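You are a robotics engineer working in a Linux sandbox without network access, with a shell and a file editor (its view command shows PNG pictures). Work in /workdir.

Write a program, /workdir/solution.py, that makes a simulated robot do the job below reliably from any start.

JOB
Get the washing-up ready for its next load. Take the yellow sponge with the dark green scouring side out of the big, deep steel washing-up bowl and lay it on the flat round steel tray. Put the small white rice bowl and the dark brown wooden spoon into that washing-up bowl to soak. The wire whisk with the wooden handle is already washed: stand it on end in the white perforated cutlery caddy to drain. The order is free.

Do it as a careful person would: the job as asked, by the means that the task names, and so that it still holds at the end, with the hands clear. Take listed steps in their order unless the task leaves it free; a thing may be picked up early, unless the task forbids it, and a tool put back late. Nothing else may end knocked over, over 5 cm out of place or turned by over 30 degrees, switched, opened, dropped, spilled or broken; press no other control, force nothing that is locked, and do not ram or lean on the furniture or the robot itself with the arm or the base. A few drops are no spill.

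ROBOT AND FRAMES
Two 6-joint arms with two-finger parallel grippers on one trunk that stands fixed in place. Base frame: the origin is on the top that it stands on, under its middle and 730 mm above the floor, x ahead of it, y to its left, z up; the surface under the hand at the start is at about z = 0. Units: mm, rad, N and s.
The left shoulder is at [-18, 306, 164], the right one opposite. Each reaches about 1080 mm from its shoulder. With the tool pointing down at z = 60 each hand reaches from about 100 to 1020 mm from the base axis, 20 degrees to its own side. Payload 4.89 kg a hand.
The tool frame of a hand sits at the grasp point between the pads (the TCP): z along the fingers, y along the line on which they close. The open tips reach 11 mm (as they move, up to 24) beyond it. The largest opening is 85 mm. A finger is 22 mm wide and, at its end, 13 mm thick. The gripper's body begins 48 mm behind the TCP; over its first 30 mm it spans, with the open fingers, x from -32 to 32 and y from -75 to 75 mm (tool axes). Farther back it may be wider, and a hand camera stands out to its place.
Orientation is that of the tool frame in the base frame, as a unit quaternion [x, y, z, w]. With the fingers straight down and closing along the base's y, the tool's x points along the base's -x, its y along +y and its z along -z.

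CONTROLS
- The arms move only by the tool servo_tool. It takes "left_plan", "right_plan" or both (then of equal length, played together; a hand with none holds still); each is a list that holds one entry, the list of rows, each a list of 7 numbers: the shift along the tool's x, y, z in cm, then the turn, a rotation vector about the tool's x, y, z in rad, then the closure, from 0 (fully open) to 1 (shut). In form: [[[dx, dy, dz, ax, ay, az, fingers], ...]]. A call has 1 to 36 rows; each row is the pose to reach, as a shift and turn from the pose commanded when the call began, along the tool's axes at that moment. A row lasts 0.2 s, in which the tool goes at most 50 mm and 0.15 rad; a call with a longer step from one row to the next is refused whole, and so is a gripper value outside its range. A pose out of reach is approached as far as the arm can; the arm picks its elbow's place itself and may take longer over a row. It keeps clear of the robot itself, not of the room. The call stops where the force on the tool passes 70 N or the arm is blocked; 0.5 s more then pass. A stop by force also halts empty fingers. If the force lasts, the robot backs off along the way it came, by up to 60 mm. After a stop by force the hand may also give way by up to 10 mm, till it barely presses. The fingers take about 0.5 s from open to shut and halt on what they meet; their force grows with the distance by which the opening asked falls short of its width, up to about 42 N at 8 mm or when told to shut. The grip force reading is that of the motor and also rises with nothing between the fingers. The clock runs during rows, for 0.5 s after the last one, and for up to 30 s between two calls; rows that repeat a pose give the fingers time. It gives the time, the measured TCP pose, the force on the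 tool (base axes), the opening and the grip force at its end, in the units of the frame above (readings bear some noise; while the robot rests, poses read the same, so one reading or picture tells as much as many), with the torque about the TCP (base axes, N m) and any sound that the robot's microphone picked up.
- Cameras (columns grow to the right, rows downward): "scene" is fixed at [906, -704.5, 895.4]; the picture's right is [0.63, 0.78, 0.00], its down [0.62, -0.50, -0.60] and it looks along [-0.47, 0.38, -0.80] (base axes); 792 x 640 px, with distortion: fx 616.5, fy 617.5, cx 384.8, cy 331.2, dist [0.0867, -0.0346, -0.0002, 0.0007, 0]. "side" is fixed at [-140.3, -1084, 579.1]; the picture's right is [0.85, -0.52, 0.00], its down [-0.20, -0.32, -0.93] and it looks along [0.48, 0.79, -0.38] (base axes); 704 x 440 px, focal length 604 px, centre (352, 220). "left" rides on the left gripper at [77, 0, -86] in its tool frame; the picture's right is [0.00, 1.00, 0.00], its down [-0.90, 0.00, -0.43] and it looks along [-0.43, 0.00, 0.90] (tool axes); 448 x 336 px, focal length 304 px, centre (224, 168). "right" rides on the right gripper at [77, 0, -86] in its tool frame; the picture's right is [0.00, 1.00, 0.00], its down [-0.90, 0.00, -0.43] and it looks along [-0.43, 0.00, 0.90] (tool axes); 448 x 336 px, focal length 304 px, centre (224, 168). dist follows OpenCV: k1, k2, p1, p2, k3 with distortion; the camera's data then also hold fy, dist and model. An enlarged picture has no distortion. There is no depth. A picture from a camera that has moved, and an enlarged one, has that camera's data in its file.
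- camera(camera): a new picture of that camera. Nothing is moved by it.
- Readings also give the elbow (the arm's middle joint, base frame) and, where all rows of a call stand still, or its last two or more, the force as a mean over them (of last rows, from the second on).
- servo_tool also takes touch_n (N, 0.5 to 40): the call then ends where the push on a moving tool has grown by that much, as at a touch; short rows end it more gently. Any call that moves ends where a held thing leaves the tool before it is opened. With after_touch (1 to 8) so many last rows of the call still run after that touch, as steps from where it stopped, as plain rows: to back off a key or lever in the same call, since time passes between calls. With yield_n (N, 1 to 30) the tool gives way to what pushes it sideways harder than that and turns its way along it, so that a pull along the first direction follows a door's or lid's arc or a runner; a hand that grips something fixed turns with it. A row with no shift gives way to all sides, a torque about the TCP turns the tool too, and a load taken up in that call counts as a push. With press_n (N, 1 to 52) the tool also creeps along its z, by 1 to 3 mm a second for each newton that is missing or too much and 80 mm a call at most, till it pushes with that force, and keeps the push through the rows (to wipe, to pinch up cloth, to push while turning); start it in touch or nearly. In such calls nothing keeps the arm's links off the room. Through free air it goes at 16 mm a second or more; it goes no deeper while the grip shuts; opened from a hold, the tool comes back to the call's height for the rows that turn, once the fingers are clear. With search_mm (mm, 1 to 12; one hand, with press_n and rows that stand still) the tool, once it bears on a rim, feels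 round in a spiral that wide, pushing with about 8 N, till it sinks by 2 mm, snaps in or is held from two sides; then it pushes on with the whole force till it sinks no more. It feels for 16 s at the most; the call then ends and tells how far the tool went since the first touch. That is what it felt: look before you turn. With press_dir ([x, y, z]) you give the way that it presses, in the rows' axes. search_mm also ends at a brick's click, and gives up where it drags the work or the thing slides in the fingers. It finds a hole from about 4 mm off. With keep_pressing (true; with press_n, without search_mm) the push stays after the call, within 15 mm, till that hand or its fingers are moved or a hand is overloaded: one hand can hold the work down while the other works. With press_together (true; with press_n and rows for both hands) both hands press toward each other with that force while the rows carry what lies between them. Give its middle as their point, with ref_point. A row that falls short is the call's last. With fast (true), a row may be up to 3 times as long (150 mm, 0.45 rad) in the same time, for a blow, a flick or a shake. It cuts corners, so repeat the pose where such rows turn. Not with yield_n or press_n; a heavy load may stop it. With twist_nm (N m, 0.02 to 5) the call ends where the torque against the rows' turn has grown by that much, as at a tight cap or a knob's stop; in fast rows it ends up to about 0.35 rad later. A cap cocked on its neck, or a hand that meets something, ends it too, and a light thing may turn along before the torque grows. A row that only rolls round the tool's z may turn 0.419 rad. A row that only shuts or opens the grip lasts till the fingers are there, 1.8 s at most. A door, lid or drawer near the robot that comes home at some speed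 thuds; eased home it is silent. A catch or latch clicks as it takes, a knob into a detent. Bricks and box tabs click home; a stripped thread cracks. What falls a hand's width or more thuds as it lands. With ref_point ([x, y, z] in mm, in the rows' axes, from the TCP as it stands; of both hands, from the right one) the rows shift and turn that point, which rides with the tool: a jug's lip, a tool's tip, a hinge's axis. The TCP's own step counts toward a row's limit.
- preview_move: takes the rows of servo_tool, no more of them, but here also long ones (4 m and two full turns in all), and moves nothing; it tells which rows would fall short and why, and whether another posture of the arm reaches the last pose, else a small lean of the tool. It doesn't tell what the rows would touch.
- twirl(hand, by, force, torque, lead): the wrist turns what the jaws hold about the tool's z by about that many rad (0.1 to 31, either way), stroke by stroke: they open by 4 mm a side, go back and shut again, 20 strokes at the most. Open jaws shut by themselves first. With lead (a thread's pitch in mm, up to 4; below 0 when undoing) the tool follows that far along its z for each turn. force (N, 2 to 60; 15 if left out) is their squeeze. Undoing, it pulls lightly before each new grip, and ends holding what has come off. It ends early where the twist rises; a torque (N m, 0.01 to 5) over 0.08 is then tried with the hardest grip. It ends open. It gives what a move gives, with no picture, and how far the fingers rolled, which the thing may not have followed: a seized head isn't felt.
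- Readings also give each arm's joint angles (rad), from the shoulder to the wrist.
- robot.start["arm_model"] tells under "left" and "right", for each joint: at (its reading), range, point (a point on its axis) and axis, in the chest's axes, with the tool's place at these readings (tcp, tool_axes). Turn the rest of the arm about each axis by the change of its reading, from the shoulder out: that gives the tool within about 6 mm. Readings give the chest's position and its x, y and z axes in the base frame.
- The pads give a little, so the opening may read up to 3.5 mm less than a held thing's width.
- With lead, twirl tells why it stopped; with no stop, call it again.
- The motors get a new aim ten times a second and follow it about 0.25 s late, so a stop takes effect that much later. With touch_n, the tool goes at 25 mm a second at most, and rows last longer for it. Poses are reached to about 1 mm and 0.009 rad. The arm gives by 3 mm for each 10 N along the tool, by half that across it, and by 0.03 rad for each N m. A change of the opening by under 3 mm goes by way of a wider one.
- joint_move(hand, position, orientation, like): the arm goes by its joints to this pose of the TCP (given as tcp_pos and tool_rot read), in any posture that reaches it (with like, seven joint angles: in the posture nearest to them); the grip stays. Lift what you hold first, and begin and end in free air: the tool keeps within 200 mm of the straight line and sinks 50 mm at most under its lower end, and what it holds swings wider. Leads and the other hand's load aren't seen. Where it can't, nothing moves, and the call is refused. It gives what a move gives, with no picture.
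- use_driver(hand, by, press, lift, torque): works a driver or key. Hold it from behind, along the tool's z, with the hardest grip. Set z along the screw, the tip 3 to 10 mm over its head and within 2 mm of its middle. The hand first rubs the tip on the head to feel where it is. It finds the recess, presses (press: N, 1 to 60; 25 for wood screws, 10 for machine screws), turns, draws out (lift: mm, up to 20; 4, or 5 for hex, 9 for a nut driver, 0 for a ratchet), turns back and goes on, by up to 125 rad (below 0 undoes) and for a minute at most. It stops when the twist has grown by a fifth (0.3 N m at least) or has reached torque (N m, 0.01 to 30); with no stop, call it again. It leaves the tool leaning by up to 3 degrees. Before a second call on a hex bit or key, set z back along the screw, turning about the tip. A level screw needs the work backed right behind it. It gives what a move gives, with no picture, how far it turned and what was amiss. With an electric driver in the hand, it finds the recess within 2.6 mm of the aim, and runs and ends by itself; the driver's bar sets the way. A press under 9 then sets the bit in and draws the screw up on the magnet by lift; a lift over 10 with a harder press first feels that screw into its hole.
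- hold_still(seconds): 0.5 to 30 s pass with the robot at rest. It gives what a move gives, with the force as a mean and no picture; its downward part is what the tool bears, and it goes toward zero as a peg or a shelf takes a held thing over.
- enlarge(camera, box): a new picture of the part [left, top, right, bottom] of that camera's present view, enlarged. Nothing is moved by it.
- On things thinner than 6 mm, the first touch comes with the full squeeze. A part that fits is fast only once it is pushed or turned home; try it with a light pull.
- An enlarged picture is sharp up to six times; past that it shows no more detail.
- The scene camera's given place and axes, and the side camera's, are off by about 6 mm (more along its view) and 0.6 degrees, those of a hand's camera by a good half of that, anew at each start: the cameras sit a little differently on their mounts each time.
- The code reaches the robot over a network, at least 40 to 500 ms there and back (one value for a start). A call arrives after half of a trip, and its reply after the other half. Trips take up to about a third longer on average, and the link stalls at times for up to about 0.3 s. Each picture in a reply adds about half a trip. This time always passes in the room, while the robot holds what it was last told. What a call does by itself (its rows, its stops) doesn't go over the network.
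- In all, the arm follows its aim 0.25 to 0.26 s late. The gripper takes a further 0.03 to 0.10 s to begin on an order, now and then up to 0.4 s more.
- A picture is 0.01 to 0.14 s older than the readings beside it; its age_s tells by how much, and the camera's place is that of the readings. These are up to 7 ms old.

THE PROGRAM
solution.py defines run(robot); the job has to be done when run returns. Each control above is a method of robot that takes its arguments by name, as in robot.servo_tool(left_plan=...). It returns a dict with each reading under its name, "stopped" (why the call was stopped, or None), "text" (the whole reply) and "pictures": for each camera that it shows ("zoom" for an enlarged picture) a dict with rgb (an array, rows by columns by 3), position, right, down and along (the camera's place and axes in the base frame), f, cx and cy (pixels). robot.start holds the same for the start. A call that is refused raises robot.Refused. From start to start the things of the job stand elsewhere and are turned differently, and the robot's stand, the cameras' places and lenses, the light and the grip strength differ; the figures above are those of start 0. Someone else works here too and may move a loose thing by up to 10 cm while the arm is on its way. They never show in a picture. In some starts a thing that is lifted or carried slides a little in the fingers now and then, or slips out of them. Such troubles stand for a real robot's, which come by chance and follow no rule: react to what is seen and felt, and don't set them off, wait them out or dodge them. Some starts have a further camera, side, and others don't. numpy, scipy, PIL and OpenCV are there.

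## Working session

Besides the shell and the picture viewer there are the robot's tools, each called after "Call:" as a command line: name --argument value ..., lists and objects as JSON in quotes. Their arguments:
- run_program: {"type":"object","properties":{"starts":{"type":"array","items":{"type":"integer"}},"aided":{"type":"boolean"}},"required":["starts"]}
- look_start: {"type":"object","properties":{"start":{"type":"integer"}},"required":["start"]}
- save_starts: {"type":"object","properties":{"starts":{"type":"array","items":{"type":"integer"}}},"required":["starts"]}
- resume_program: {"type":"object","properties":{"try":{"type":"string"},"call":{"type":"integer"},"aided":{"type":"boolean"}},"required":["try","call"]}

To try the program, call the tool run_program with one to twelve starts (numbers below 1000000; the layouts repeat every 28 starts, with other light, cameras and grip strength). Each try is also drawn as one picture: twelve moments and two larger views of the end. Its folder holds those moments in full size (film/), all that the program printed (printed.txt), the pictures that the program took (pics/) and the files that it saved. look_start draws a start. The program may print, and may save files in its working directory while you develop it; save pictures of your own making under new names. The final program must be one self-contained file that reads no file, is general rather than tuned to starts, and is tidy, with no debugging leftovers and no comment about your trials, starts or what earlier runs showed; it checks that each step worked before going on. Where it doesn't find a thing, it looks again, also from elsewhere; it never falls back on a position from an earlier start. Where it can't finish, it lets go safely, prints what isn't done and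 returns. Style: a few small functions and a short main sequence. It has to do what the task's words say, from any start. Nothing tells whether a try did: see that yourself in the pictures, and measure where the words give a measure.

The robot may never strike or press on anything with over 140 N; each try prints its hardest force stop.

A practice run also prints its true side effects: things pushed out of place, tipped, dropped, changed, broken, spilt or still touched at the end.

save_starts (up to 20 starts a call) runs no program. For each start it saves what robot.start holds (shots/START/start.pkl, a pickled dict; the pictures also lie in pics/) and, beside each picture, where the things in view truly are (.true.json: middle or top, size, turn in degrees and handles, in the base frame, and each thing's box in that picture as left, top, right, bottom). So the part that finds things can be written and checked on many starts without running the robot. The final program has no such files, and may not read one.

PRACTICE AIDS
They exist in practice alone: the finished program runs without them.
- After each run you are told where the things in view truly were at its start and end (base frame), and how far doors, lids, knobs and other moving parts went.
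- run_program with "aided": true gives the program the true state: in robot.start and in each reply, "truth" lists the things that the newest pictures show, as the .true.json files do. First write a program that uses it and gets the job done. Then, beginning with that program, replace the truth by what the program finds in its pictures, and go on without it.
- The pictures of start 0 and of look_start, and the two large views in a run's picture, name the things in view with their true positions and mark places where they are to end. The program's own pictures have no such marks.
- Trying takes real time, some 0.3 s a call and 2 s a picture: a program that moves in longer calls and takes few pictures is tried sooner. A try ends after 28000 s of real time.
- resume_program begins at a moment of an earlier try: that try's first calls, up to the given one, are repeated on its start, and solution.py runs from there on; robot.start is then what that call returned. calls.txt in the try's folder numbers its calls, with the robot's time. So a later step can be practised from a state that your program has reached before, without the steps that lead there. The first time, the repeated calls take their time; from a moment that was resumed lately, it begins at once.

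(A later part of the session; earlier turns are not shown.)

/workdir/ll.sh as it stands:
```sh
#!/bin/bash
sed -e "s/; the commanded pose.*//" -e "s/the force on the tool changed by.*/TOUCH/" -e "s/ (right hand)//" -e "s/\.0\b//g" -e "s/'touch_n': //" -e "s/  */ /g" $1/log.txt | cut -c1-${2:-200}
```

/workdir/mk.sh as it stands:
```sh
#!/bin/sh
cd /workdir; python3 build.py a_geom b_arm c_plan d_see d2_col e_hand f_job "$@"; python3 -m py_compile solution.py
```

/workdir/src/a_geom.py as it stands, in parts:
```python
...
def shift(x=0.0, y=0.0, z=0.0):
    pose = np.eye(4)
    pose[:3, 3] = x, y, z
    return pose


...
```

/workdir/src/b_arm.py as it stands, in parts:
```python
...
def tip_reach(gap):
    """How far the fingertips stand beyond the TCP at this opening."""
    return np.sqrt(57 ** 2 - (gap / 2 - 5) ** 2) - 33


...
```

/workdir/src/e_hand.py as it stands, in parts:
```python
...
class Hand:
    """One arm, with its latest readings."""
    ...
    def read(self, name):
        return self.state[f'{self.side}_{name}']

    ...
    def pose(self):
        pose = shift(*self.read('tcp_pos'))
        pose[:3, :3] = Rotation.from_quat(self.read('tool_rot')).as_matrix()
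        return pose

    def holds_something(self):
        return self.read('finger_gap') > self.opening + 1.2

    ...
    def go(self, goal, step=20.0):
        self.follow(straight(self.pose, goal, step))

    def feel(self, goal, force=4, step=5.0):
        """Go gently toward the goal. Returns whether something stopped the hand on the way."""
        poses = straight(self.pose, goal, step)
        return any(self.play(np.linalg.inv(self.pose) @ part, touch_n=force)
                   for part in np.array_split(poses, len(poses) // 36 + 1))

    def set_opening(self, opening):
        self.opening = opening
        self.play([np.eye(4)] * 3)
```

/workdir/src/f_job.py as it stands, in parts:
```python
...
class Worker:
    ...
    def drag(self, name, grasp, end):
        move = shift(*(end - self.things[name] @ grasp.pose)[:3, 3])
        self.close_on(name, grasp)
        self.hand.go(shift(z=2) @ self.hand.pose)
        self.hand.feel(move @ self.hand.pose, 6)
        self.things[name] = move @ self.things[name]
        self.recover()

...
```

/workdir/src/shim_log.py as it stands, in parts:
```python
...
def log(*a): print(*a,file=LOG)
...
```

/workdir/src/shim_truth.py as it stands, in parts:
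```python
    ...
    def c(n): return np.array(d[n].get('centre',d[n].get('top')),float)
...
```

Call:
run_program --starts '[3,4,10,11,13,17]'

```text
start 3: the program ran to its end; ended at 393 s after 135 calls; force stops 0; side effects: none; picture: runs/019_start3/film.png
truly, at the start (base frame, mm): scouring sponge middle [595.0, -471.0, 41.0]; round steel tray top [672.0, -106.0, 3.0], turned 87.0 degrees; rice bowl middle [52.0, -181.0, 31.0], turned -123.0 degrees; steel washing bowl top [545.0, -477.0, 3.0], turned -90.0 degrees; wooden eating spoon middle [242.0, -255.0, 4.0], turned 121.0 degrees; wire egg whisk middle [420.0, -79.0, 9.0], turned 76.0 degrees; cutlery caddy top [304.0, -473.0, 2.0], turned 135.0 degrees; plastic cup middle [350.0, -700.0, 56.0], turned -90.0 degrees; cutlery caddy middle [301.0, -469.0, 54.0], turned 134.0 degrees; steel washing bowl middle [545.0, -457.0, 69.0], turned -90.0 degrees; chopping board middle [466.0, -943.0, 160.0], turned 0.0 degrees; chopping board middle [475.0, -943.0, 160.0], turned 0.0 degrees; measuring jug middle [450.0, 170.0, 73.0], turned 60.0 degrees; lid middle [545.0, 305.0, 282.0], turned 90.0 degrees
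truly, at the end (base frame, mm): scouring sponge middle [685.0, -111.0, 24.0]; round steel tray top [672.0, -106.0, 3.0], turned 87.0 degrees; rice bowl middle [560.0, -461.0, 35.0], turned 72.0 degrees; steel washing bowl top [545.0, -477.0, 3.0], turned -90.0 degrees; wooden eating spoon middle [516.0, -457.0, 8.0], turned 91.0 degrees; wire egg whisk middle [299.0, -467.0, 92.0], turned -141.0 degrees; cutlery caddy top [304.0, -473.0, 2.0], turned 135.0 degrees; cutlery caddy middle [301.0, -469.0, 54.0], turned 134.0 degrees; spray bottle trigger middle [148.0, 492.0, 225.0], turned to -0.0 degrees (shut 0.0, open 20.0); steel washing bowl middle [545.0, -457.0, 69.0], turned -90.0 degrees; plastic cup middle [350.0, -700.0, 56.0], turned -90.0 degrees; lid middle [545.0, 305.0, 282.0], turned 90.0 degrees; spray bottle middle [180.0, 510.0, 135.0], turned 30.0 degrees
truly, parts that move: spray bottle trigger turns from 0 (shut) to 20 (open) degrees: -0 at the start, -0 to -0 on the way, -0 at the end
sponge: the fingers missed the sponge
sponge: the fingers missed the sponge
All done.

start 4: the program ran to its end; ended at 337 s after 107 calls; force stops 0; side effects: none; picture: runs/019_start4/film.png
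truly, at the start (base frame, mm): scouring sponge middle [645.0, -471.0, 41.0]; round steel tray top [605.0, -99.0, 3.0], turned -1.0 degrees; rice bowl middle [76.0, -248.0, 31.0], turned 82.0 degrees; steel washing bowl top [595.0, -477.0, 3.0], turned -90.0 degrees; wooden eating spoon middle [199.0, -315.0, 4.0], turned 92.0 degrees; wire egg whisk middle [358.0, -190.0, 9.0], turned -82.0 degrees; cutlery caddy top [294.0, -438.0, 2.0], turned 123.0 degrees; lid middle [595.0, 305.0, 282.0], turned 90.0 degrees; measuring jug middle [500.0, 170.0, 73.0], turned 60.0 degrees; steel washing bowl middle [595.0, -457.0, 69.0], turned -90.0 degrees; cutlery caddy middle [291.0, -434.0, 54.0], turned 122.0 degrees; round steel tray middle [605.0, -99.0, 20.0], turned -1.0 degrees; plastic cup middle [400.0, -700.0, 56.0], turned -90.0 degrees
truly, at the end (base frame, mm): scouring sponge middle [621.0, -100.0, 24.0]; round steel tray top [605.0, -99.0, 3.0], turned -1.0 degrees; rice bowl middle [621.0, -461.0, 35.0], turned -164.0 degrees; steel washing bowl top [595.0, -477.0, 3.0], turned -90.0 degrees; wooden eating spoon middle [571.0, -461.0, 8.0], turned 69.0 degrees; wire egg whisk middle [296.0, -430.0, 92.0], turned 30.0 degrees; cutlery caddy top [294.0, -438.0, 2.0], turned 123.0 degrees; spray bottle trigger middle [198.0, 492.0, 225.0], turned to -0.0 degrees (shut 0.0, open 20.0); cutlery caddy middle [291.0, -434.0, 54.0], turned 122.0 degrees; spray bottle middle [230.0, 510.0, 135.0], turned 30.0 degrees; steel washing bowl middle [595.0, -457.0, 69.0], turned -90.0 degrees; lid middle [595.0, 305.0, 282.0], turned 90.0 degrees; plastic cup middle [400.0, -700.0, 56.0], turned -90.0 degrees
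truly, parts that move: spray bottle trigger turns from 0 (shut) to 20 (open) degrees: -0 at the start, -0 to -0 on the way, -0 at the end
bowl: something stopped the hand on its way down
All done.

start 10: the program ran to its end; ended at 355 s after 120 calls; force stops 0; side effects: none; picture: runs/019_start10/film.png
truly, at the start (base frame, mm): scouring sponge middle [645.0, -421.0, 41.0]; round steel tray top [585.0, -100.0, 3.0], turned -90.0 degrees; rice bowl middle [227.0, -324.0, 31.0], turned -178.0 degrees; steel washing bowl top [595.0, -427.0, 3.0], turned -90.0 degrees; wooden eating spoon middle [300.0, -130.0, 4.0], turned -90.0 degrees; wire egg whisk middle [395.0, -368.0, 9.0], turned -85.0 degrees; cutlery caddy top [308.0, -476.0, 2.0], turned 111.0 degrees; chopping board middle [516.0, -893.0, 160.0], turned 0.0 degrees; chopping board middle [525.0, -893.0, 160.0], turned 0.0 degrees; plastic cup middle [400.0, -650.0, 56.0], turned -90.0 degrees; round steel tray middle [585.0, -100.0, 20.0], turned -90.0 degrees; cutlery caddy middle [306.0, -471.0, 54.0], turned 110.0 degrees
truly, at the end (base frame, mm): scouring sponge middle [601.0, -103.0, 24.0]; round steel tray top [585.0, -100.0, 3.0], turned -90.0 degrees; rice bowl middle [598.0, -414.0, 35.0], turned -113.0 degrees; steel washing bowl top [595.0, -424.0, 3.0], turned -90.0 degrees; wooden eating spoon middle [582.0, -374.0, 8.0], turned -150.0 degrees; wire egg whisk middle [308.0, -467.0, 92.0], turned -99.0 degrees; cutlery caddy top [308.0, -476.0, 2.0], turned 111.0 degrees; cutlery caddy middle [306.0, -471.0, 54.0], turned 110.0 degrees; plastic cup middle [400.0, -650.0, 56.0], turned -90.0 degrees; steel washing bowl middle [595.0, -404.0, 69.0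], turned -90.0 degrees
whisk: the whisk has moved
All done.

start 11: the program ran to its end; ended at 347 s after 113 calls; force stops 0; side effects: none; picture: runs/019_start11/film.png
truly, at the start (base frame, mm): scouring sponge middle [595.0, -471.0, 41.0]; round steel tray top [535.0, -150.0, 3.0], turned -90.0 degrees; rice bowl middle [72.0, -158.0, 31.0], turned -113.0 degrees; steel washing bowl top [545.0, -477.0, 3.0], turned -90.0 degrees; wooden eating spoon middle [250.0, -180.0, 4.0], turned -90.0 degrees; wire egg whisk middle [298.0, -187.0, 9.0], turned -91.0 degrees; cutlery caddy top [299.0, -445.0, 2.0], turned 11.0 degrees; measuring jug middle [450.0, 170.0, 73.0], turned 60.0 degrees; round steel tray middle [535.0, -150.0, 20.0], turned -90.0 degrees; lid middle [545.0, 305.0, 282.0], turned 90.0 degrees; plastic cup middle [350.0, -700.0, 56.0], turned -90.0 degrees; steel washing bowl middle [545.0, -457.0, 69.0], turned -90.0 degrees
truly, at the end (base frame, mm): scouring sponge middle [553.0, -151.0, 24.0]; round steel tray top [535.0, -150.0, 3.0], turned -90.0 degrees; rice bowl middle [546.0, -468.0, 35.0], turned -62.0 degrees; steel washing bowl top [545.0, -477.0, 3.0], turned -90.0 degrees; wooden eating spoon middle [547.0, -425.0, 8.0], turned 179.0 degrees; wire egg whisk middle [302.0, -438.0, 92.0], turned -28.0 degrees; cutlery caddy top [299.0, -445.0, 2.0], turned 11.0 degrees; cutlery caddy middle [304.0, -444.0, 54.0], turned 10.0 degrees; steel washing bowl middle [545.0, -457.0, 69.0], turned -90.0 degrees; lid middle [545.0, 305.0, 282.0], turned 90.0 degrees; plastic cup middle [350.0, -700.0, 56.0], turned -90.0 degrees; spray bottle middle [180.0, 510.0, 135.0], turned 30.0 degrees
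All done.

start 13: the program ran to its end; ended at 472 s after 151 calls; force stops 0; side effects: none; picture: runs/019_start13/film.png
truly, at the start (base frame, mm): scouring sponge middle [645.0, -421.0, 41.0]; round steel tray top [585.0, -100.0, 3.0], turned -90.0 degrees; rice bowl middle [159.0, -172.0, 31.0], turned 96.0 degrees; steel washing bowl top [595.0, -427.0, 3.0], turned -90.0 degrees; wooden eating spoon middle [140.0, -290.0, 4.0], turned -179.0 degrees; wire egg whisk middle [353.0, -60.0, 9.0], turned 47.0 degrees; cutlery caddy top [287.0, -493.0, 2.0], turned 87.0 degrees; steel washing bowl middle [595.0, -407.0, 69.0], turned -90.0 degrees; plastic cup middle [400.0, -650.0, 56.0], turned -90.0 degrees; cutlery caddy middle [287.0, -488.0, 54.0], turned 86.0 degrees; round steel tray middle [585.0, -100.0, 20.0], turned -90.0 degrees; measuring jug middle [500.0, 220.0, 73.0], turned 60.0 degrees; lid middle [595.0, 355.0, 282.0], turned 90.0 degrees
truly, at the end (base frame, mm): scouring sponge middle [600.0, -102.0, 24.0]; round steel tray top [585.0, -100.0, 3.0], turned -90.0 degrees; rice bowl middle [610.0, -402.0, 35.0], turned -73.0 degrees; steel washing bowl top [595.0, -427.0, 3.0], turned -90.0 degrees; wooden eating spoon middle [566.0, -408.0, 8.0], turned 90.0 degrees; wire egg whisk middle [322.0, -488.0, 81.0], turned 105.0 degrees; cutlery caddy top [316.0, -503.0, 2.0], turned 82.0 degrees; spray bottle trigger middle [198.0, 542.0, 225.0], turned to -0.0 degrees (shut 0.0, open 20.0); cutlery caddy middle [317.0, -498.0, 54.0], turned 81.0 degrees; plastic cup middle [400.0, -650.0, 56.0], turned -90.0 degrees; lid middle [595.0, 355.0, 282.0], turned 90.0 degrees; spray bottle middle [230.0, 560.0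, 135.0], turned 30.0 degrees; steel washing bowl middle [595.0, -407.0, 69.0], turned -90.0 degrees
truly, parts that move: spray bottle trigger turns from 0 (shut) to 20 (open) degrees: -0 at the start, -0 to -0 on the way, -0 at the end
All done.

start 17: the program ran to its end; ended at 377 s after 130 calls; force stops 0; side effects: none; picture: runs/019_start17/film.png
truly, at the start (base frame, mm): scouring sponge middle [645.0, -421.0, 41.0]; round steel tray top [585.0, -100.0, 3.0], turned -90.0 degrees; rice bowl middle [172.0, -101.0, 31.0], turned -77.0 degrees; steel washing bowl top [595.0, -427.0, 3.0], turned -90.0 degrees; wooden eating spoon middle [112.0, -254.0, 4.0], turned -5.0 degrees; wire egg whisk middle [352.0, -35.0, 9.0], turned 132.0 degrees; cutlery caddy top [248.0, -359.0, 2.0], turned -111.0 degrees; cutlery caddy middle [246.0, -364.0, 54.0], turned -112.0 degrees; round steel tray middle [585.0, -100.0, 20.0], turned -90.0 degrees; measuring jug middle [500.0, 220.0, 73.0], turned 60.0 degrees; lid middle [595.0, 355.0, 282.0], turned 90.0 degrees
truly, at the end (base frame, mm): scouring sponge middle [601.0, -96.0, 24.0]; round steel tray top [585.0, -100.0, 3.0], turned -90.0 degrees; rice bowl middle [623.0, -407.0, 35.0], turned 140.0 degrees; steel washing bowl top [595.0, -427.0, 3.0], turned -90.0 degrees; wooden eating spoon middle [566.0, -414.0, 8.0], turned -75.0 degrees; wire egg whisk middle [244.0, -354.0, 92.0], turned 44.0 degrees; spray bottle trigger middle [198.0, 542.0, 225.0], turned to -0.0 degrees (shut 0.0, open 20.0); cutlery caddy middle [246.0, -364.0, 54.0], turned -112.0 degrees; lid middle [595.0, 355.0, 282.0], turned 90.0 degrees; spray bottle middle [230.0, 560.0, 135.0], turned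 30.0 degrees; steel washing bowl middle [595.0, -407.0, 69.0], turned -90.0 degrees
truly, parts that move: spray bottle trigger turns from 0 (shut) to 20 (open) degrees: -0 at the start, -0 to -0 on the way, -0 at the end
All done.
```

```bash
cd /workdir; ./ll.sh runs/019_start3 130 | sed -n '/advance sponge 0/,/advance spoon 0/p' | grep -v "see [cwtb]\|PIC\|locate" ; echo ======; ./ll.sh runs/019_start4 130 | sed -n '/advance bowl 0/,/advance whisk 0/p'| grep -v "see [cwt]\|locate"
```

```text
== advance sponge 0
 50.5 8 [661.9, -75.8, 299.5] F [-0.9, 0.1, 0.1] gap 85.4 0 
 56.1 14 [602.8, -441.4, 249.3] F [-1.6, -0.2, -0.3] gap 85.4 0 
 see sponge 2.8 [594, -473, 41] yaw 0
 PLAN plan_carry sponge 16 ([0, 0, 39], (60, 12), 0, 'tilt', 0, [660, -107, 63]) 0.3s
== take sponge
 62.8 15 [595.6, -466.1, 192] F [0.1, -0.2, 0.2] gap 60 0 
 65.9 12 {4} [593.1, -465.3, 136.8] F [0.8, 0, 0.2] gap 60 0 
== confirm sponge
 see sponge 1.8 [594, -472, 41] yaw 0
 69.5 10 {4} [594.4, -464.6, 88.4] F [0.8, 0.1, 0] gap 60 0.1 
 71.9 8 {3} [593.8, -465.7, 79.3] F [0.1, 0, 0.1] gap 60 0.1 
 74.2 3 [593, -465.8, 79.7] F [0.5, 0.5, 1.5] gap 13.1 10 
!! RETRY in take the fingers missed the sponge
!! RETRY in advance the fingers missed the sponge
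== recover
 76 3 [593, -465.8, 79.7] F [-0.6, -0.6, 0.8] gap 60.4 0 
 78.1 7 [592.6, -464.1, 190.6] F [-0.5, 0.7, -0.3] gap 60.4 0.1 
== advance sponge 1
 83.5 22 [661.8, -142.9, 302] F [0.4, -0.1, -0.2] gap 85.3 0 
 89.4 14 [565.1, -486.2, 249.2] F [0.3, 0.2, -0.2] gap 85.3 0.1 
 see sponge 3.4 [594, -470, 41] yaw 0
 PLAN plan_carry sponge 28 ([-24, 0, 39], (60, 12), 12, 'tilt', 0, [649, -121, 63]) 0.4s
== take sponge
 94.8 10 [570.6, -463.7, 191.1] F [-0.2, 0.3, -0.3] gap 60 0 
 98 12 {4} [569.2, -464.4, 136.3] F [0.1, -0.3, 0.2] gap 60 0.1 
== confirm sponge
 see sponge 5.4 [595, -471, 41] yaw 0
 101.5 10 {4} [570.4, -463.7, 88.5] F [-0.2, -0.5, -0.2] gap 60 0.1 
 103.9 8 {3} [571.2, -462.3, 79.6] F [1.1, 0.5, 0.1] gap 60 0.1 
 105.8 3 [571, -462.4, 79.9] F [0.1, -0.3, 1.3] gap 12.9 9.4 
!! RETRY in take the fingers missed the sponge
!! RETRY in advance the fingers missed the sponge
== recover
 107.6 3 [571, -462.5, 79.1] F [-0.1, -0.4, -0.1] gap 60.3 0.1 
 109.8 7 [570.4, -462.3, 192.5] F [0.2, 0.2, -0.2] gap 60.3 0 
== advance sponge 2
 113.6 14 [646, -122.3, 298.6] F [0.6, 0.2, 0.5] gap 85.2 0.1 
 119.5 14 [562, -463.9, 248.2] F [-0.7, 0.4, -0.3] gap 85.2 0 
 see sponge 3.3 [595, -471, 41] yaw -4
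 PLAN plan_carry sponge 29 ([24, 0, 39], (60, 12), 12, 'tilt', 0, [666, -80, 63]) 0.2s
== take sponge
 124.1 8 [618.7, -467.1, 191.7] F [0.4, 0.1, 0.5] gap 60.2 0.1 
 127.2 12 {4} [618.1, -464.7, 137.1] F [0, 0.5, 0.3] gap 60.2 0 
== confirm sponge
 see sponge 1.4 [592, -471, 41] yaw -4
 130.6 10 {4} [616.8, -466.2, 88.8] F [0.7, 0.5, -0.5] gap 60.2 0.1 
 133 8 {3} [616.7, -464.9, 80.4] F [0.2, 0.3, -0.5] gap 60.2 0.1 
 135.3 3 [616, -465.6, 81.1] F [0, -0.3, 1] gap 13.8 8.4 
 138.1 10 [617.4, -465.9, 245.3] F [0, -0.1, 0.1] gap 13.8 9.1 
== put
 142.7 19 [665.1, -78.9, 225.4] F [-0.1, -1.4, -0.7] gap 13.8 8.6 
 148.6 26 {4} [666.5, -80.4, 99.7] F [-0.1, -0.5, -0.5] gap 13.8 8.1 
 150.4 5 {4} [667, -78.9, 74] F [0.7, 0.5, -0.6] gap 13.8 8 
 154.6 17 {2} [666.7, -80.4, 50.5] F [-0.6, 0.9, 0.5] gap 13.8 8.8 
 156.3 3 [666.9, -81.3, 50.2] F [0.4, 0.4, -0.1] gap 74.8 0 
 158.3 6 [653.6, -77.7, 45.7] F [0.1, -0.1, -0.4] gap 74.8 0 
 160.9 9 [653.1, -76.3, 201.9] F [-0.2, 0, 0] gap 74.8 0 
 163.8 10 [673.5, -138.5, 239.5] F [-0.7, -0.7, 0.3] gap 85.4 0.1 
 see sponge 3.7 [684, -110, 24] yaw 78
== advance spoon 0
======
== advance bowl 0
 173.2 6 [599.6, -422, 339.7] F [-0.5, -0.4, 0] gap 85.2 0.1 
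 PIC 17 [ 601. -453. 450.] mount [-5 2 2]
 see basin 1.4 [596, -458, 0] yaw 0
 180.4 23 [44.7, -243.8, 248.8] F [0.7, 0, -0.1] gap 85.2 0 
 PIC 18 [ 77. -249. 360.] mount [-5 2 2]
 see bowl 1.5 [82, -248, 0] yaw 0
 PLAN plan_carry bowl 54 ([16, 61, 59], (36, 0), 0, 'tilt', 10, [574, -439, 62]) 1.3s
== take bowl
 191.2 33 [97.9, -187.2, 196.8] F [0, 0.8, 0.3] gap 35.3 0.1 
 195.3 17 {4} [97.8, -187.1, 114.8] F [0.4, 0.3, 0.8] gap 35.3 0 
== confirm bowl
 PIC 19 [ 28. -152. 200.] mount [-5 2 2]
 see bowl 1.4 [80, -250, 0] yaw 0
 198.4 10 {4} [95.6, -188.1, 78.1] F [-0.5, 1.4, 2.7] gap 35.3 0.1 stopped in row 9: TOUCH
!! RETRY in take something stopped the hand on its way down
!! RETRY in advance something stopped the hand on its way down
== recover
 200.5 7 [94.5, -189.5, 196.8] F [0.1, 0.6, 0.7] gap 35.3 0.1 
== advance bowl 1
 206.2 23 [588.7, -488.9, 340.2] F [0.2, 0.2, -0.7] gap 85.1 0.1 
 PIC 20 [ 601. -458. 451.] mount [-5 2 2]
 see basin 1.4 [596, -452, 0] yaw 0
 216.2 29 [98.6, -225.7, 248.8] F [0.2, 0.3, 0.2] gap 85.1 0 
 PIC 21 [ 79. -250. 360.] mount [-5 2 2]
 see bowl 1.4 [156, -256, 0] yaw 0
 PLAN plan_carry bowl 55 ([55, 32, 59], (36, 0), 0, 'tilt', 10, [577, -428, 62]) 1.2s
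== take bowl
 226.7 21 [210.2, -222.2, 196.6] F [0.4, 0.1, 0.2] gap 36.4 0 
 230.8 17 {4} [210.4, -225.2, 113.3] F [1.3, 0.4, 0.4] gap 36.4 0 
== confirm bowl
 PIC 22 [ 186. -150. 198.] mount [-5 2 2]
 see bowl 1.5 [156, -258, 0] yaw 0
 234 10 {4} [210.4, -226.3, 68.2] F [-0.2, -0.8, -0.1] gap 36.4 0.1 
 236.3 8 {3} [210.9, -226.4, 58.6] F [0.1, -0.3, -0.1] gap 36.4 0.1 
 238 3 [211.2, -226.5, 60.2] F [-2.3, 0.3, 8.1] gap 9.4 33.3 
 240.7 10 [207.2, -229.5, 224.7] F [0.3, 0.3, -2.3] gap 6.4 33.9 
== put
 245.6 21 [578.1, -428.6, 225.7] F [-1.2, 0.3, -2.7] gap 6.4 33.3 
 251.5 26 {4} [576.7, -428.1, 96.5] F [-0.8, -0.6, -1.4] gap 6.4 33.3 
 253.4 5 {4} [578.4, -428.2, 79] F [0, -0.4, -1] gap 6.4 33.5 stopped in row 5: TOUCH
 254.9 3 [578.5, -428.2, 79.1] F [0.1, 0.2, -0.6] gap 35.6 0.1 
 256 2 [578.5, -428.2, 79.1] F [-0.3, 0.6, -0.8] gap 35.6 0.1 
 258.1 7 [577.1, -426.8, 197.2] F [-0.2, -0.5, 0.3] gap 35.6 0.1 
 262.1 14 [617, -439, 268.5] F [-0.5, 0.4, -0.8] gap 85.2 0.2 
 PIC 23 [ 629. -469. 380.] mount [-5 2 2]
 see bowl 1.5 [624, -464, 0] yaw 0
== advance whisk 0
```

```bash
cd /workdir && ./ll.sh runs/019_start13 140 | sed -n '/advance spoon 0/,$p' | grep -v "see [wt]\|locate\|PIC"
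```

```text
== advance spoon 0
 112.8 12 [572.7, -384.9, 339.5] F [-1, -0.6, -0.2] gap 85.3 0 
 see basin 1.3 [594, -408, 0] yaw 0
 118.8 18 [120.5, -264.2, 210.3] F [0, -0.7, -0.1] gap 85.3 0 
 see bowl 1.5 [162, -172, 0] yaw 0
 see spoon 12.9 [142, -291, 3] yaw -179
 PLAN plan_carry spoon inf None 0.4s
 PLAN plan_drag spoon 73 ([22, 0, 6], (26, 4), 31, 'tilt', 32, [292, -290, 25]) 4.4s
== drag spoon
 131.8 24 [234.2, -290.2, 193.2] F [0.6, -0.2, 0.4] gap 26.1 0.3 
 137.2 23 {4} [231.5, -289.9, 79.3] F [0.2, 0.6, 0.2] gap 26.1 0.1 
== confirm spoon
 see spoon 26.2 [142, -291, 3] yaw -179
 140.8 10 {4} [233.2, -288.8, 34.4] F [0.8, 0.2, 0.1] gap 26.1 0 
 143.4 13 {3} [232.6, -289.5, 26.2] F [0.2, -0.3, -0.3] gap 26.1 0 stopped in row 9: TOUCH
 145.1 3 [232.8, -289.5, 26.4] F [1.6, -0.8, 1.6] gap 4.1 0 
 146.3 2 [231.7, -289.6, 27.8] F [0.4, 0.1, 0.1] gap 4.1 0 
 149.7 13 {6} [291, -289.6, 27.9] F [-0.7, 0.2, -0.8] gap 4.1 0.1 
== recover
 151.3 3 [290.9, -289.7, 27.9] F [0.4, 0.2, -0.4] gap 25.7 0 
 154.1 10 [292.3, -289.2, 193.4] F [0.4, 0.3, -0.4] gap 25.7 0.1 
== advance spoon 1
 158.2 14 [628, -413.5, 337.1] F [-0.7, 0.2, -0.8] gap 85.2 0 
 see basin 1.3 [596, -406, 0] yaw 0
 164.5 16 [232.4, -288.1, 211.6] F [-0.3, 0.4, 0.7] gap 85.2 0 
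 see bowl 1.6 [160, -172, 0] yaw 0
 see spoon 0 
 171.4 15 [627.5, -409.8, 212.3] F [0, -0.2, 0.3] gap 85.2 0 
 see spoon 0 
 177.5 14 [293.5, -294.8, 213.3] F [-0.5, -0.4, 0] gap 85.2 0.1 
 see bowl 1.8 [162, -172, 0] yaw 0
 see spoon 0 
 182.1 7 [205.2, -233.9, 212.8] F [-0.8, 0.2, -0.9] gap 85.2 0.1 
 see bowl 1.5 [162, -172, 0] yaw 0
 see spoon 0 
 187.1 10 [192.3, -317.7, 211.1] F [0.4, 0.8, -0.3] gap 85.2 0.1 
 see bowl 1.2 [160, -174, 0] yaw 0
 see spoon 0 
 192.4 9 [281.3, -292.7, 294.2] F [0, 0.2, -0.4] gap 85.2 0 
 see caddy 1 [286, -492, 0] yaw 84
 see bowl 1.7 [160, -172, 0] yaw 0
 see spoon 0 
 198.1 11 [144.4, -144.9, 336.3] F [-0.9, -1, 0.5] gap 85.2 0.2 
 see bowl 1.7 [160, -172, 0] yaw 0
 see spoon 13.5 [60, -263, 3] yaw -178
 PLAN plan_carry spoon inf None 0.1s
 PLAN plan_drag spoon 210 ([20, 5, 141], (46, 24), 45, 'tilt', 32, [-15, -207, 23]) 5.4s
== drag spoon
 210.3 15 [16.5, -258.4, 194.1] F [0.7, 0.4, -0.4] gap 46.3 0.1 
 215.9 24 {4} [13.2, -259.2, 77.7] F [0.6, -0.7, 0.2] gap 46.3 0 
== confirm spoon
 see spoon 8.3 [60, -265, 3] yaw -179
 219.5 10 {4} [14.9, -260.2, 32] F [0.2, 0, 0.1] gap 46.3 0 
 222 13 {3} [14.9, -260.8, 24.2] F [-0.2, 1, 0.6] gap 46.3 0.1 stopped in row 8: TOUCH
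 223.6 3 [14.8, -259.1, 26] F [-1.3, 0.3, 7.2] gap 24.4 0.3 
 224.9 2 [14.8, -260.7, 26.2] F [0.5, -0.5, 0.6] gap 24.4 0 
 226.7 12 {6} [6.9, -246.1, 26.5] F [-0.4, -1.2, 0.2] gap 24.4 0 stopped in row 5: TOUCH
== recover
 228.4 3 [6.9, -246.1, 26.5] F [-0.2, 0.4, 0.5] gap 46.4 0 
 231.2 10 [8.3, -246.3, 192.8] F [-0.1, 0.7, 0.3] gap 46.4 0.1 
== advance spoon 2
 237.2 25 [607.5, -377.2, 337.1] F [0.1, 0.5, 0.5] gap 85.2 0 
 see basin 1.2 [594, -406, 0] yaw 0
 246.2 25 [-0.7, -195, 210.8] F [0.4, 0, 0.1] gap 85.2 0 
 see bowl 1.7 [160, -174, 0] yaw 0
 see spoon 13.4 [51, -251, 3] yaw 177
 PLAN plan_carry spoon inf None 0.2s
 PLAN plan_drag spoon 163 ([21, 3, 143], (36, 14), 35, 'tilt', 32, [-26, -193, 24]) 6.5s
== drag spoon
 258.2 5 [5.3, -246.5, 192.2] F [0.8, -0.4, 0.6] gap 36 0 
 263.6 23 {4} [5, -245, 79.8] F [-0.1, -0.2, 0.5] gap 36 0 
== confirm spoon
 see spoon 8.5 [51, -251, 3] yaw 176
 267.3 10 {4} [5.2, -244.9, 33.2] F [0.4, 0.6, 0.3] gap 36 0 
 269.9 13 {3} [5, -244.3, 25.3] F [0.1, -0.9, 0.6] gap 36 0.1 stopped in row 9: TOUCH
 271.6 3 [4.8, -243.8, 26.4] F [-1.3, -0.3, 4.3] gap 14 0.1 
 272.7 2 [5.6, -244.4, 27.4] F [0.2, -0.7, -0.1] gap 14 0 
 274.8 12 {6} [-6.2, -225.9, 27.5] F [-0.3, 0.2, 0.1] gap 14 0 stopped in row 6: TOUCH
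== recover
 276.5 3 [-6.2, -225.8, 27.5] F [-0.6, 0.4, -0.1] gap 36.1 0 
 279.3 10 [-7.2, -225.1, 192.5] F [0.5, -0.2, 0.7] gap 36.1 0.1 
== advance spoon 3
 285.5 27 [607.5, -375.4, 335.2] F [0.3, -0.7, -0.2] gap 85.3 0 
 see basin 1.2 [594, -406, 0] yaw 0
 294.2 26 [-8.1, -184.1, 214.7] F [-0.7, 0.3, -0.7] gap 85.3 0 
 see bowl 1.8 [160, -174, 0] yaw 0
 see spoon 17.9 [44, -235, 3] yaw 171
 PLAN plan_carry spoon 143 ([21, 0, 145], (28, 0), 34, 'tilt', 36, [566, -366, 56]) 0.5s
 PLAN plan_drag spoon 111 ([21, 3, 123], (36, 14), 31, 'tilt', 32, [-12, -280, 24]) 6.3s
== take spoon
 305.7 7 [-3.5, -226.1, 192.9] F [-0.4, 0.1, -0.3] gap 27.7 0.1 
 311.1 23 {4} [-4.9, -227.3, 79.8] F [0.4, -0.8, 0] gap 27.7 0.1 
== confirm spoon
 see spoon 6.7 [45, -235, 3] yaw 171
 314.5 10 {4} [-2.9, -226, 34] F [0.4, 0.2, 0.4] gap 27.7 0.1 
 317.2 14 {3} [-2.9, -227.1, 25.5] F [-0.3, 0.6, 1] gap 27.7 0.1 stopped in row 9: TOUCH
 318.8 3 [-3.1, -227.3, 25.9] F [0, 0.1, 0.7] gap 9.9 43.1 
== confirm spoon
 see spoon 43.1 [45, -236, 3] yaw 171
 322.3 10 [-3.2, -227.9, 204.1] F [0.6, -0.4, 0] gap 9.9 43.1 
== put
 327.7 23 [564.7, -365.2, 224.9] F [-0.4, 0.3, -0.1] gap 9.9 42.5 
 334 27 {4} [566.6, -364.7, 91.7] F [-0.2, 0.4, -0.3] gap 9.9 43 
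 335.8 5 {4} [566.1, -366.7, 68.2] F [0.2, 0.4, -0.8] gap 9.9 42.8 
 338.6 18 {2} [566.5, -365.8, 56.4] F [-0.5, 0.1, 0.2] gap 9.9 42.6 stopped in row 10: TOUCH
 340.2 3 [565.8, -366.5, 56.8] F [-0.1, -0.5, 0.8] gap 27.5 0.1 
 341.4 2 [565.8, -366.5, 56.8] F [1.1, 0, 1.4] gap 27.5 0.1 
 343.9 8 [567, -367.2, 193.6] F [-0.3, 0.1, -0.5] gap 27.5 0 
 346.2 5 [566.1, -376.7, 233.5] F [0.5, -0.3, 0.1] gap 84.8 0.1 
 see spoon 2 [565, -410, 3] yaw 90
== advance bowl 0
 350.9 7 [592.6, -371.4, 339] F [0.2, -0.1, -0.2] gap 84.8 0 
 see basin 1.2 [594, -406, 0] yaw 0
 357 19 [131.6, -157.6, 248.4] F [-0.2, 0.2, 0.2] gap 84.8 0 
 see bowl 1.6 [160, -174, 0] yaw 0
 PLAN plan_carry bowl 42 ([63, 0, 59], (36, 0), 0, 'tilt', 10, [556, -416, 62]) 1.4s
== take bowl
 365.3 14 [224.5, -172.7, 197.9] F [0.6, 0, 0.5] gap 36.4 0 
 369.5 17 {4} [224.4, -174.3, 114.9] F [0.3, 0.2, -0.1] gap 36.4 0.1 
== confirm bowl
 see bowl 1.2 [160, -174, 0] yaw 0
 373 10 {4} [221.6, -174.8, 67.8] F [0.2, -0.2, 0] gap 36.4 0 
 375.4 8 {3} [222.8, -172.8, 58.8] F [0.3, 0.1, 0.3] gap 36.4 0 
 377 3 [222.3, -172.9, 61.3] F [-2.2, -1.2, 9] gap 7.7 43.1 
 379.8 10 [216.7, -173.6, 222.9] F [-0.3, -0.4, -2.4] gap 6.2 42 
== put
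 386.6 30 [556.5, -415.1, 224.5] F [0, 0, -1.7] gap 4.5 39.1 
 392.7 26 {4} [556.7, -416.2, 97.3] F [0.3, -0.9, -2.5] gap 4.5 40 
 394.8 5 {4} [556.4, -417.2, 78.1] F [0.1, -0.4, -0.8] gap 4.5 39.7 stopped in row 5: TOUCH
 396.4 3 [556.2, -417.1, 77.8] F [0, 0.6, -0.3] gap 35.9 0.1 
 397.6 2 [556.2, -417.1, 77.8] F [0.4, 0, 0.1] gap 35.9 0.1 
 399.8 7 [554.9, -416.1, 195.7] F [0, -0.1, 0.4] gap 35.9 0.1 
 403.7 13 [597.7, -426.3, 269.8] F [0.1, -0.2, -0.6] gap 85.2 0 
 see bowl 1.5 [612, -406, 0] yaw 0
== advance whisk 0
 410.1 14 [298, -524.5, 258.9] F [0.1, 0.8, 0.3] gap 85.2 0 
 see caddy 1.5 [288, -494, 0] yaw 84
 416.5 18 [351.1, -86.6, 229.7] F [0.4, -0.5, 0.8] gap 85.2 0 
 PLAN plan_carry whisk 34 ([16, 0, 155], (34, 0), 15, 'tilt', 25, [302, -474, 158]) 0.2s
== take whisk
 421.9 9 [397.4, -9.5, 193] F [-0.5, -0.6, 0.5] gap 34.1 0 
 427.3 23 {4} [400.1, -11.1, 79.4] F [0.1, 0.5, -0.1] gap 34.1 0 
== confirm whisk
 430.9 10 {4} [395.4, -13.8, 33.7] F [-0.8, 0, 0.2] gap 34.1 0.2 
 433.5 13 {3} [396.3, -13, 25.7] F [0, 0.8, 1.4] gap 34.1 0 stopped in row 9: TOUCH
 435.2 3 [396.5, -12.6, 26.6] F [-0.5, 1.6, 3.4] gap 19.3 42.5 
== confirm whisk
 438.6 10 [395.3, -11.3, 195.8] F [0, -0.3, 0.5] gap 19.3 42.7 
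== put
 445.8 32 [304.7, -476, 326.5] F [0, -0.1, 0.8] gap 2.5 34.9 
 452 27 {4} [302.4, -473.3, 194.6] F [-0.7, 0.3, 0.5] gap 2.5 33.8 
 453.9 5 {4} [302.3, -474.8, 168.8] F [-0.7, -0.4, -0.3] gap 2.5 34.3 
 455.9 17 {2} [302.6, -474.5, 163.3] F [0.4, -0.6, 0.4] gap 2.5 34.6 stopped in row 6: TOUCH
 457.5 3 [302.6, -474.5, 163.3] F [-0.6, 0.5, -0.4] gap 33.9 0.1 
 459.6 6 [325.8, -441.2, 182.3] F [-1, -0.3, -0.2] gap 33.9 0 
 461.2 4 [327.1, -441.3, 223.8] F [-0.4, -0.2, 0] gap 33.9 0 
 467.9 27 [315.3, -510.1, 262.3] F [-0.3, -0.5, 0] gap 84.7 0 
 see caddy 1.6 [316, -504, 0] yaw 78
 472.1 7 [315.2, -511.3, 362.5] F [0, 0.3, 0.8] gap 84.7 0 
```

View /workdir/runs/019_start13/film.png

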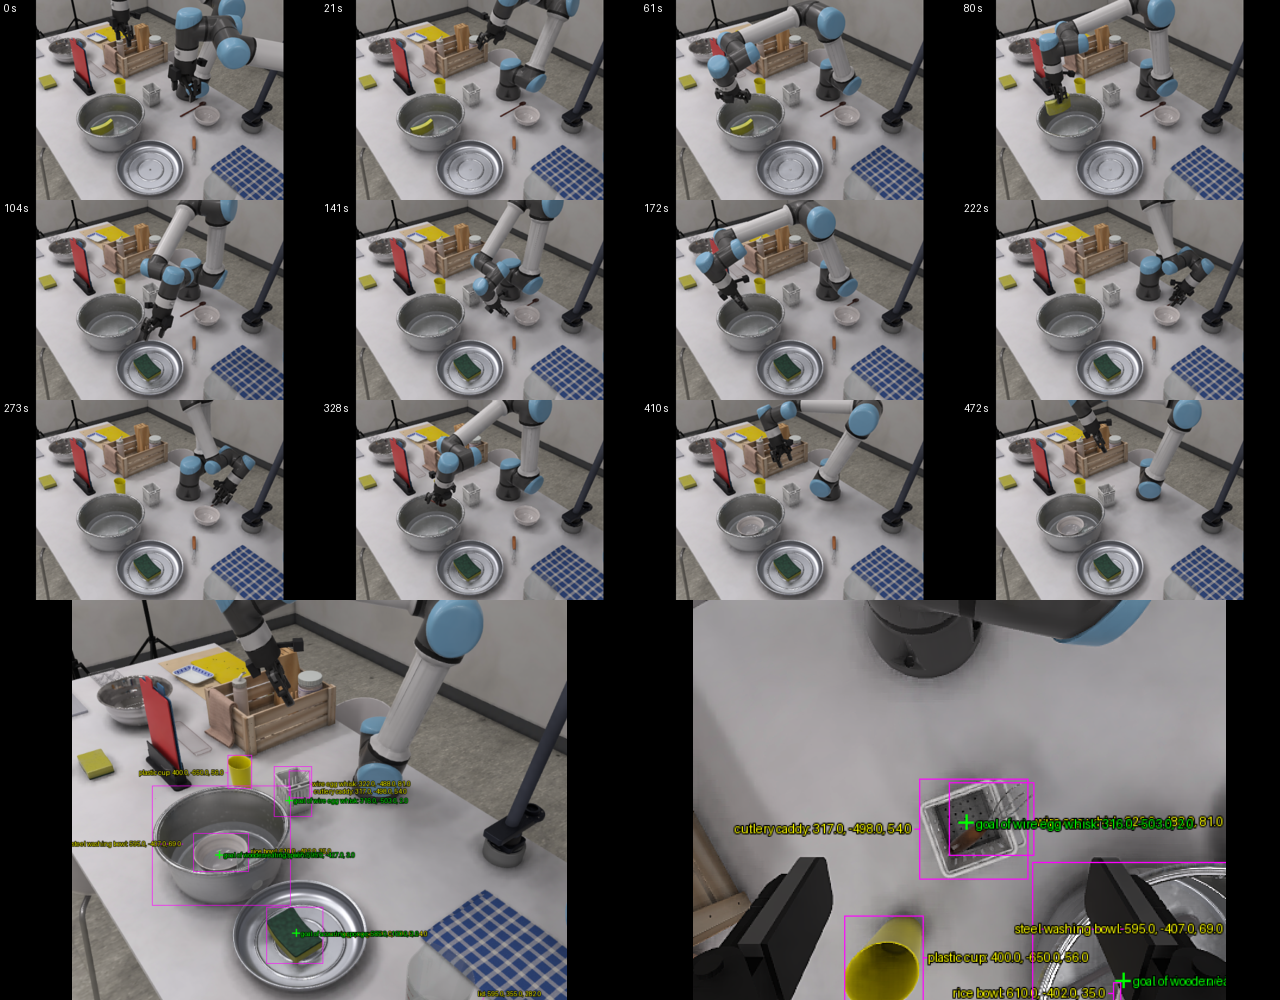

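```bash
cd /workdir && grep -n " 43[5-9]\.\| 44[0-9]\.\| 45[0-9]\." runs/019_start13/calls.txt; cat build.py; cat > src/exp.py <<'EOF'

def run(robot):
    hand=Hand(robot,'right'); hand.opening=0
    def show(tag):
        r=robot.camera(camera='right'); c=robot.camera(camera='scene')
        print(tag,hand.read('tcp_pos'),hand.read('finger_gap'))
        for t in {t['name']+str('top' in t):t for t in r['truth']+c['truth']}.values():
            if 'whisk' in t['name'] or ('caddy' in t['name'] and 'top' in t): print('   ',t['name'],t.get('centre',t.get('top')),t.get('yaw'),np.round(t['corners']).tolist() if 'whisk' in t['name'] and tag=='above' else '')
            if 'caddy' in t['name'] and 'top' not in t and t in c['truth']:
                l,tp,rr,b=t['box']; x,y=(l+rr)/2,tp-10
                robot.enlarge(camera='scene',box=[x-80,y-65,x+80,y+65])
    show('above')
    for dz in (-50,-40,-42,-25):
        print(hand.feel(shift(z=dz)@hand.pose)); show(str(dz))
    print(hand.feel(shift(z=-26)@hand.pose,2,1.5)); show('down')
    hand.set_opening(34); show('open')
    hand.go(hand.pose@shift(z=-45),10); show('back')
EOF
python3 build.py a_geom b_arm e_hand exp
```

```text
139:139 435.2 s servo_tool
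140:140 435.5 s camera
141:141 438.6 s servo_tool
142:142 445.8 s servo_tool
143:143 452.0 s servo_tool
144:144 453.9 s servo_tool
145:145 455.9 s servo_tool
146:146 457.5 s servo_tool
147:147 459.6 s servo_tool
import sys
parts=sys.argv[1:]
open('/workdir/solution.py','w').write(''.join(open(f'/workdir/src/{p}.py').read() for p in parts))
```

Call:
resume_program --try "019_start13" --call 142 --aided true

```text
start 13: the program crashed; ended at 435 s after 2 calls; force stops 0; side effects: none; picture: runs/020_start13/film.png
truly, at the start (base frame, mm): scouring sponge middle [645.0, -421.0, 41.0]; round steel tray top [585.0, -100.0, 3.0], turned -90.0 degrees; rice bowl middle [159.0, -172.0, 31.0], turned 96.0 degrees; steel washing bowl top [595.0, -427.0, 3.0], turned -90.0 degrees; wooden eating spoon middle [140.0, -290.0, 4.0], turned -179.0 degrees; wire egg whisk middle [353.0, -60.0, 9.0], turned 47.0 degrees; cutlery caddy top [287.0, -493.0, 2.0], turned 87.0 degrees; steel washing bowl middle [595.0, -407.0, 69.0], turned -90.0 degrees; plastic cup middle [400.0, -650.0, 56.0], turned -90.0 degrees; cutlery caddy middle [287.0, -488.0, 54.0], turned 86.0 degrees; round steel tray middle [585.0, -100.0, 20.0], turned -90.0 degrees; measuring jug middle [500.0, 220.0, 73.0], turned 60.0 degrees; lid middle [595.0, 355.0, 282.0], turned 90.0 degrees
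truly, at the end (base frame, mm): scouring sponge middle [600.0, -103.0, 24.0]; round steel tray top [585.0, -100.0, 3.0], turned -90.0 degrees; rice bowl middle [159.0, -172.0, 31.0], turned 96.0 degrees; steel washing bowl top [595.0, -427.0, 3.0], turned -90.0 degrees; wooden eating spoon middle [27.0, -212.0, 4.0], turned 165.0 degrees; wire egg whisk middle [353.0, -60.0, 9.0], turned 47.0 degrees; cutlery caddy top [291.0, -500.0, 2.0], turned 93.0 degrees; spray bottle trigger middle [198.0, 542.0, 225.0], turned to -0.0 degrees (shut 0.0, open 20.0); lid middle [595.0, 355.0, 282.0], turned 90.0 degrees; spray bottle middle [230.0, 560.0, 135.0], turned 30.0 degrees
truly, parts that move: spray bottle trigger turns from 0 (shut) to 20 (open) degrees: -0 at the start, -0 to -0 on the way, -0 at the end
above [205.9, -508.9, 495.7] 0.0
Traceback (most recent call last):
  File "solution.py", line 359, in run
    show('above')
    ~~~~^^^^^^^^^
  File "solution.py", line 355, in show
    if 'whisk' in t['name'] or ('caddy' in t['name'] and 'top' in t): print('   ',t['name'],t.get('centre',t.get('top')),t.get('yaw'),np.round(t['corners']).tolist() if 'whisk' in t['name'] and tag=='above' else '')
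                                                                                                                                               ~^^^^^^^^^^^
KeyError: 'corners'
```

```bash
cd /workdir && python3 - <<'EOF'
p='src/e_hand.py'; s=open(p).read()
s=s.replace("return self.read('finger_gap') > self.opening + 1.2","return self.read('finger_gap') > 1.2 and self.read('gripper_force') > 3")
open(p,'w').write(s)
p='src/f_job.py'; s=open(p).read()
s=s.replace("self.hand.go(shift(z=2) @ self.hand.pose)","self.hand.go(shift(z=2 + tip_reach(grasp.squeeze) - tip_reach(grasp.gap)) @ self.hand.pose)")
open(p,'w').write(s)
EOF
cat > src/shim_whisk.py <<'EOF'

DESTINATION={'whisk':'caddy'}
WATCH=[False]
def watch(hand):
    r=hand.robot.camera(camera='scene'); T={t['name']+('_top' if 'top' in t else ''):t for t in r['truth']}
    w=T.get('wire egg whisk'); c=T.get('cutlery caddy_top'); out=''
    if w and 'corners' in w:
        C=np.array(w['corners']); u=np.linalg.svd(C-C.mean(0))[2][0]; H=hand.pose; u=u*np.sign(u@(H[:3,3]-C.mean(0)))
        ul=H[:3,:3].T@u; cl=H[:3,:3].T@(np.array(w['centre'])-H[:3,3])
        out+=f"whisk {np.round(w['centre'])} lean {np.degrees(np.arccos(abs(u[2]))):.0f} in hand pitch {np.degrees(np.arctan2(ul[2],abs(ul[0]))):.0f} side {np.degrees(np.arcsin(ul[1])):.0f} c {cl.round()}"
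    elif w: out+=f"whisk {w}"
    log('        TRUE',out,'caddy',c and c['top'])
_p2=Hand.play
def _watched(self,steps,**k):
    r=_p2(self,steps,**k)
    if self.side=='right' and self.opening==0: WATCH[0]=True
    if self.opening==85: WATCH[0]=False
    if WATCH[0]: watch(self)
    return r
Hand.play=_watched
EOF
./mk.sh shim_log shim_whisk; grep -h "whisk" -A12 shots/13/pics/000_scene.true.json | tr -d ' \n' | cut -c1-600
```

```text
{"time_s":0.0,"things":[{"name":"scouringsponge","centre":[645.0,-421.0,41.0],"corners":[[702.0,-441.0,48.0],[703.0,-416.0,20.0],[587.0,-416.0,61.0],[587.0,-441.0,33.0]],"top_z":77.0,"box":[172,377,249,433]},{"name":"roundsteeltray","top":[585.0,-100.0,3.0],"size":[170.0,170.0],"yaw":-90.0},{"name":"ricebowl","centre":[159.0,-172.0,31.0],"size":[136.0,133.0,61.0],"yaw":96.0,"tilt":0,"foot_top_z":[0.0,61.0],"box":[505,338,589,403]},{"name":"steelwashingbowl","top":[595.0,-427.0,3.0],"size":[170.0,170.0],"yaw":-90.0},{"name":"woodeneatingspoon","centre":[140.0,-290.0,4.0],"size":[200.0,29.0,7.0]
```

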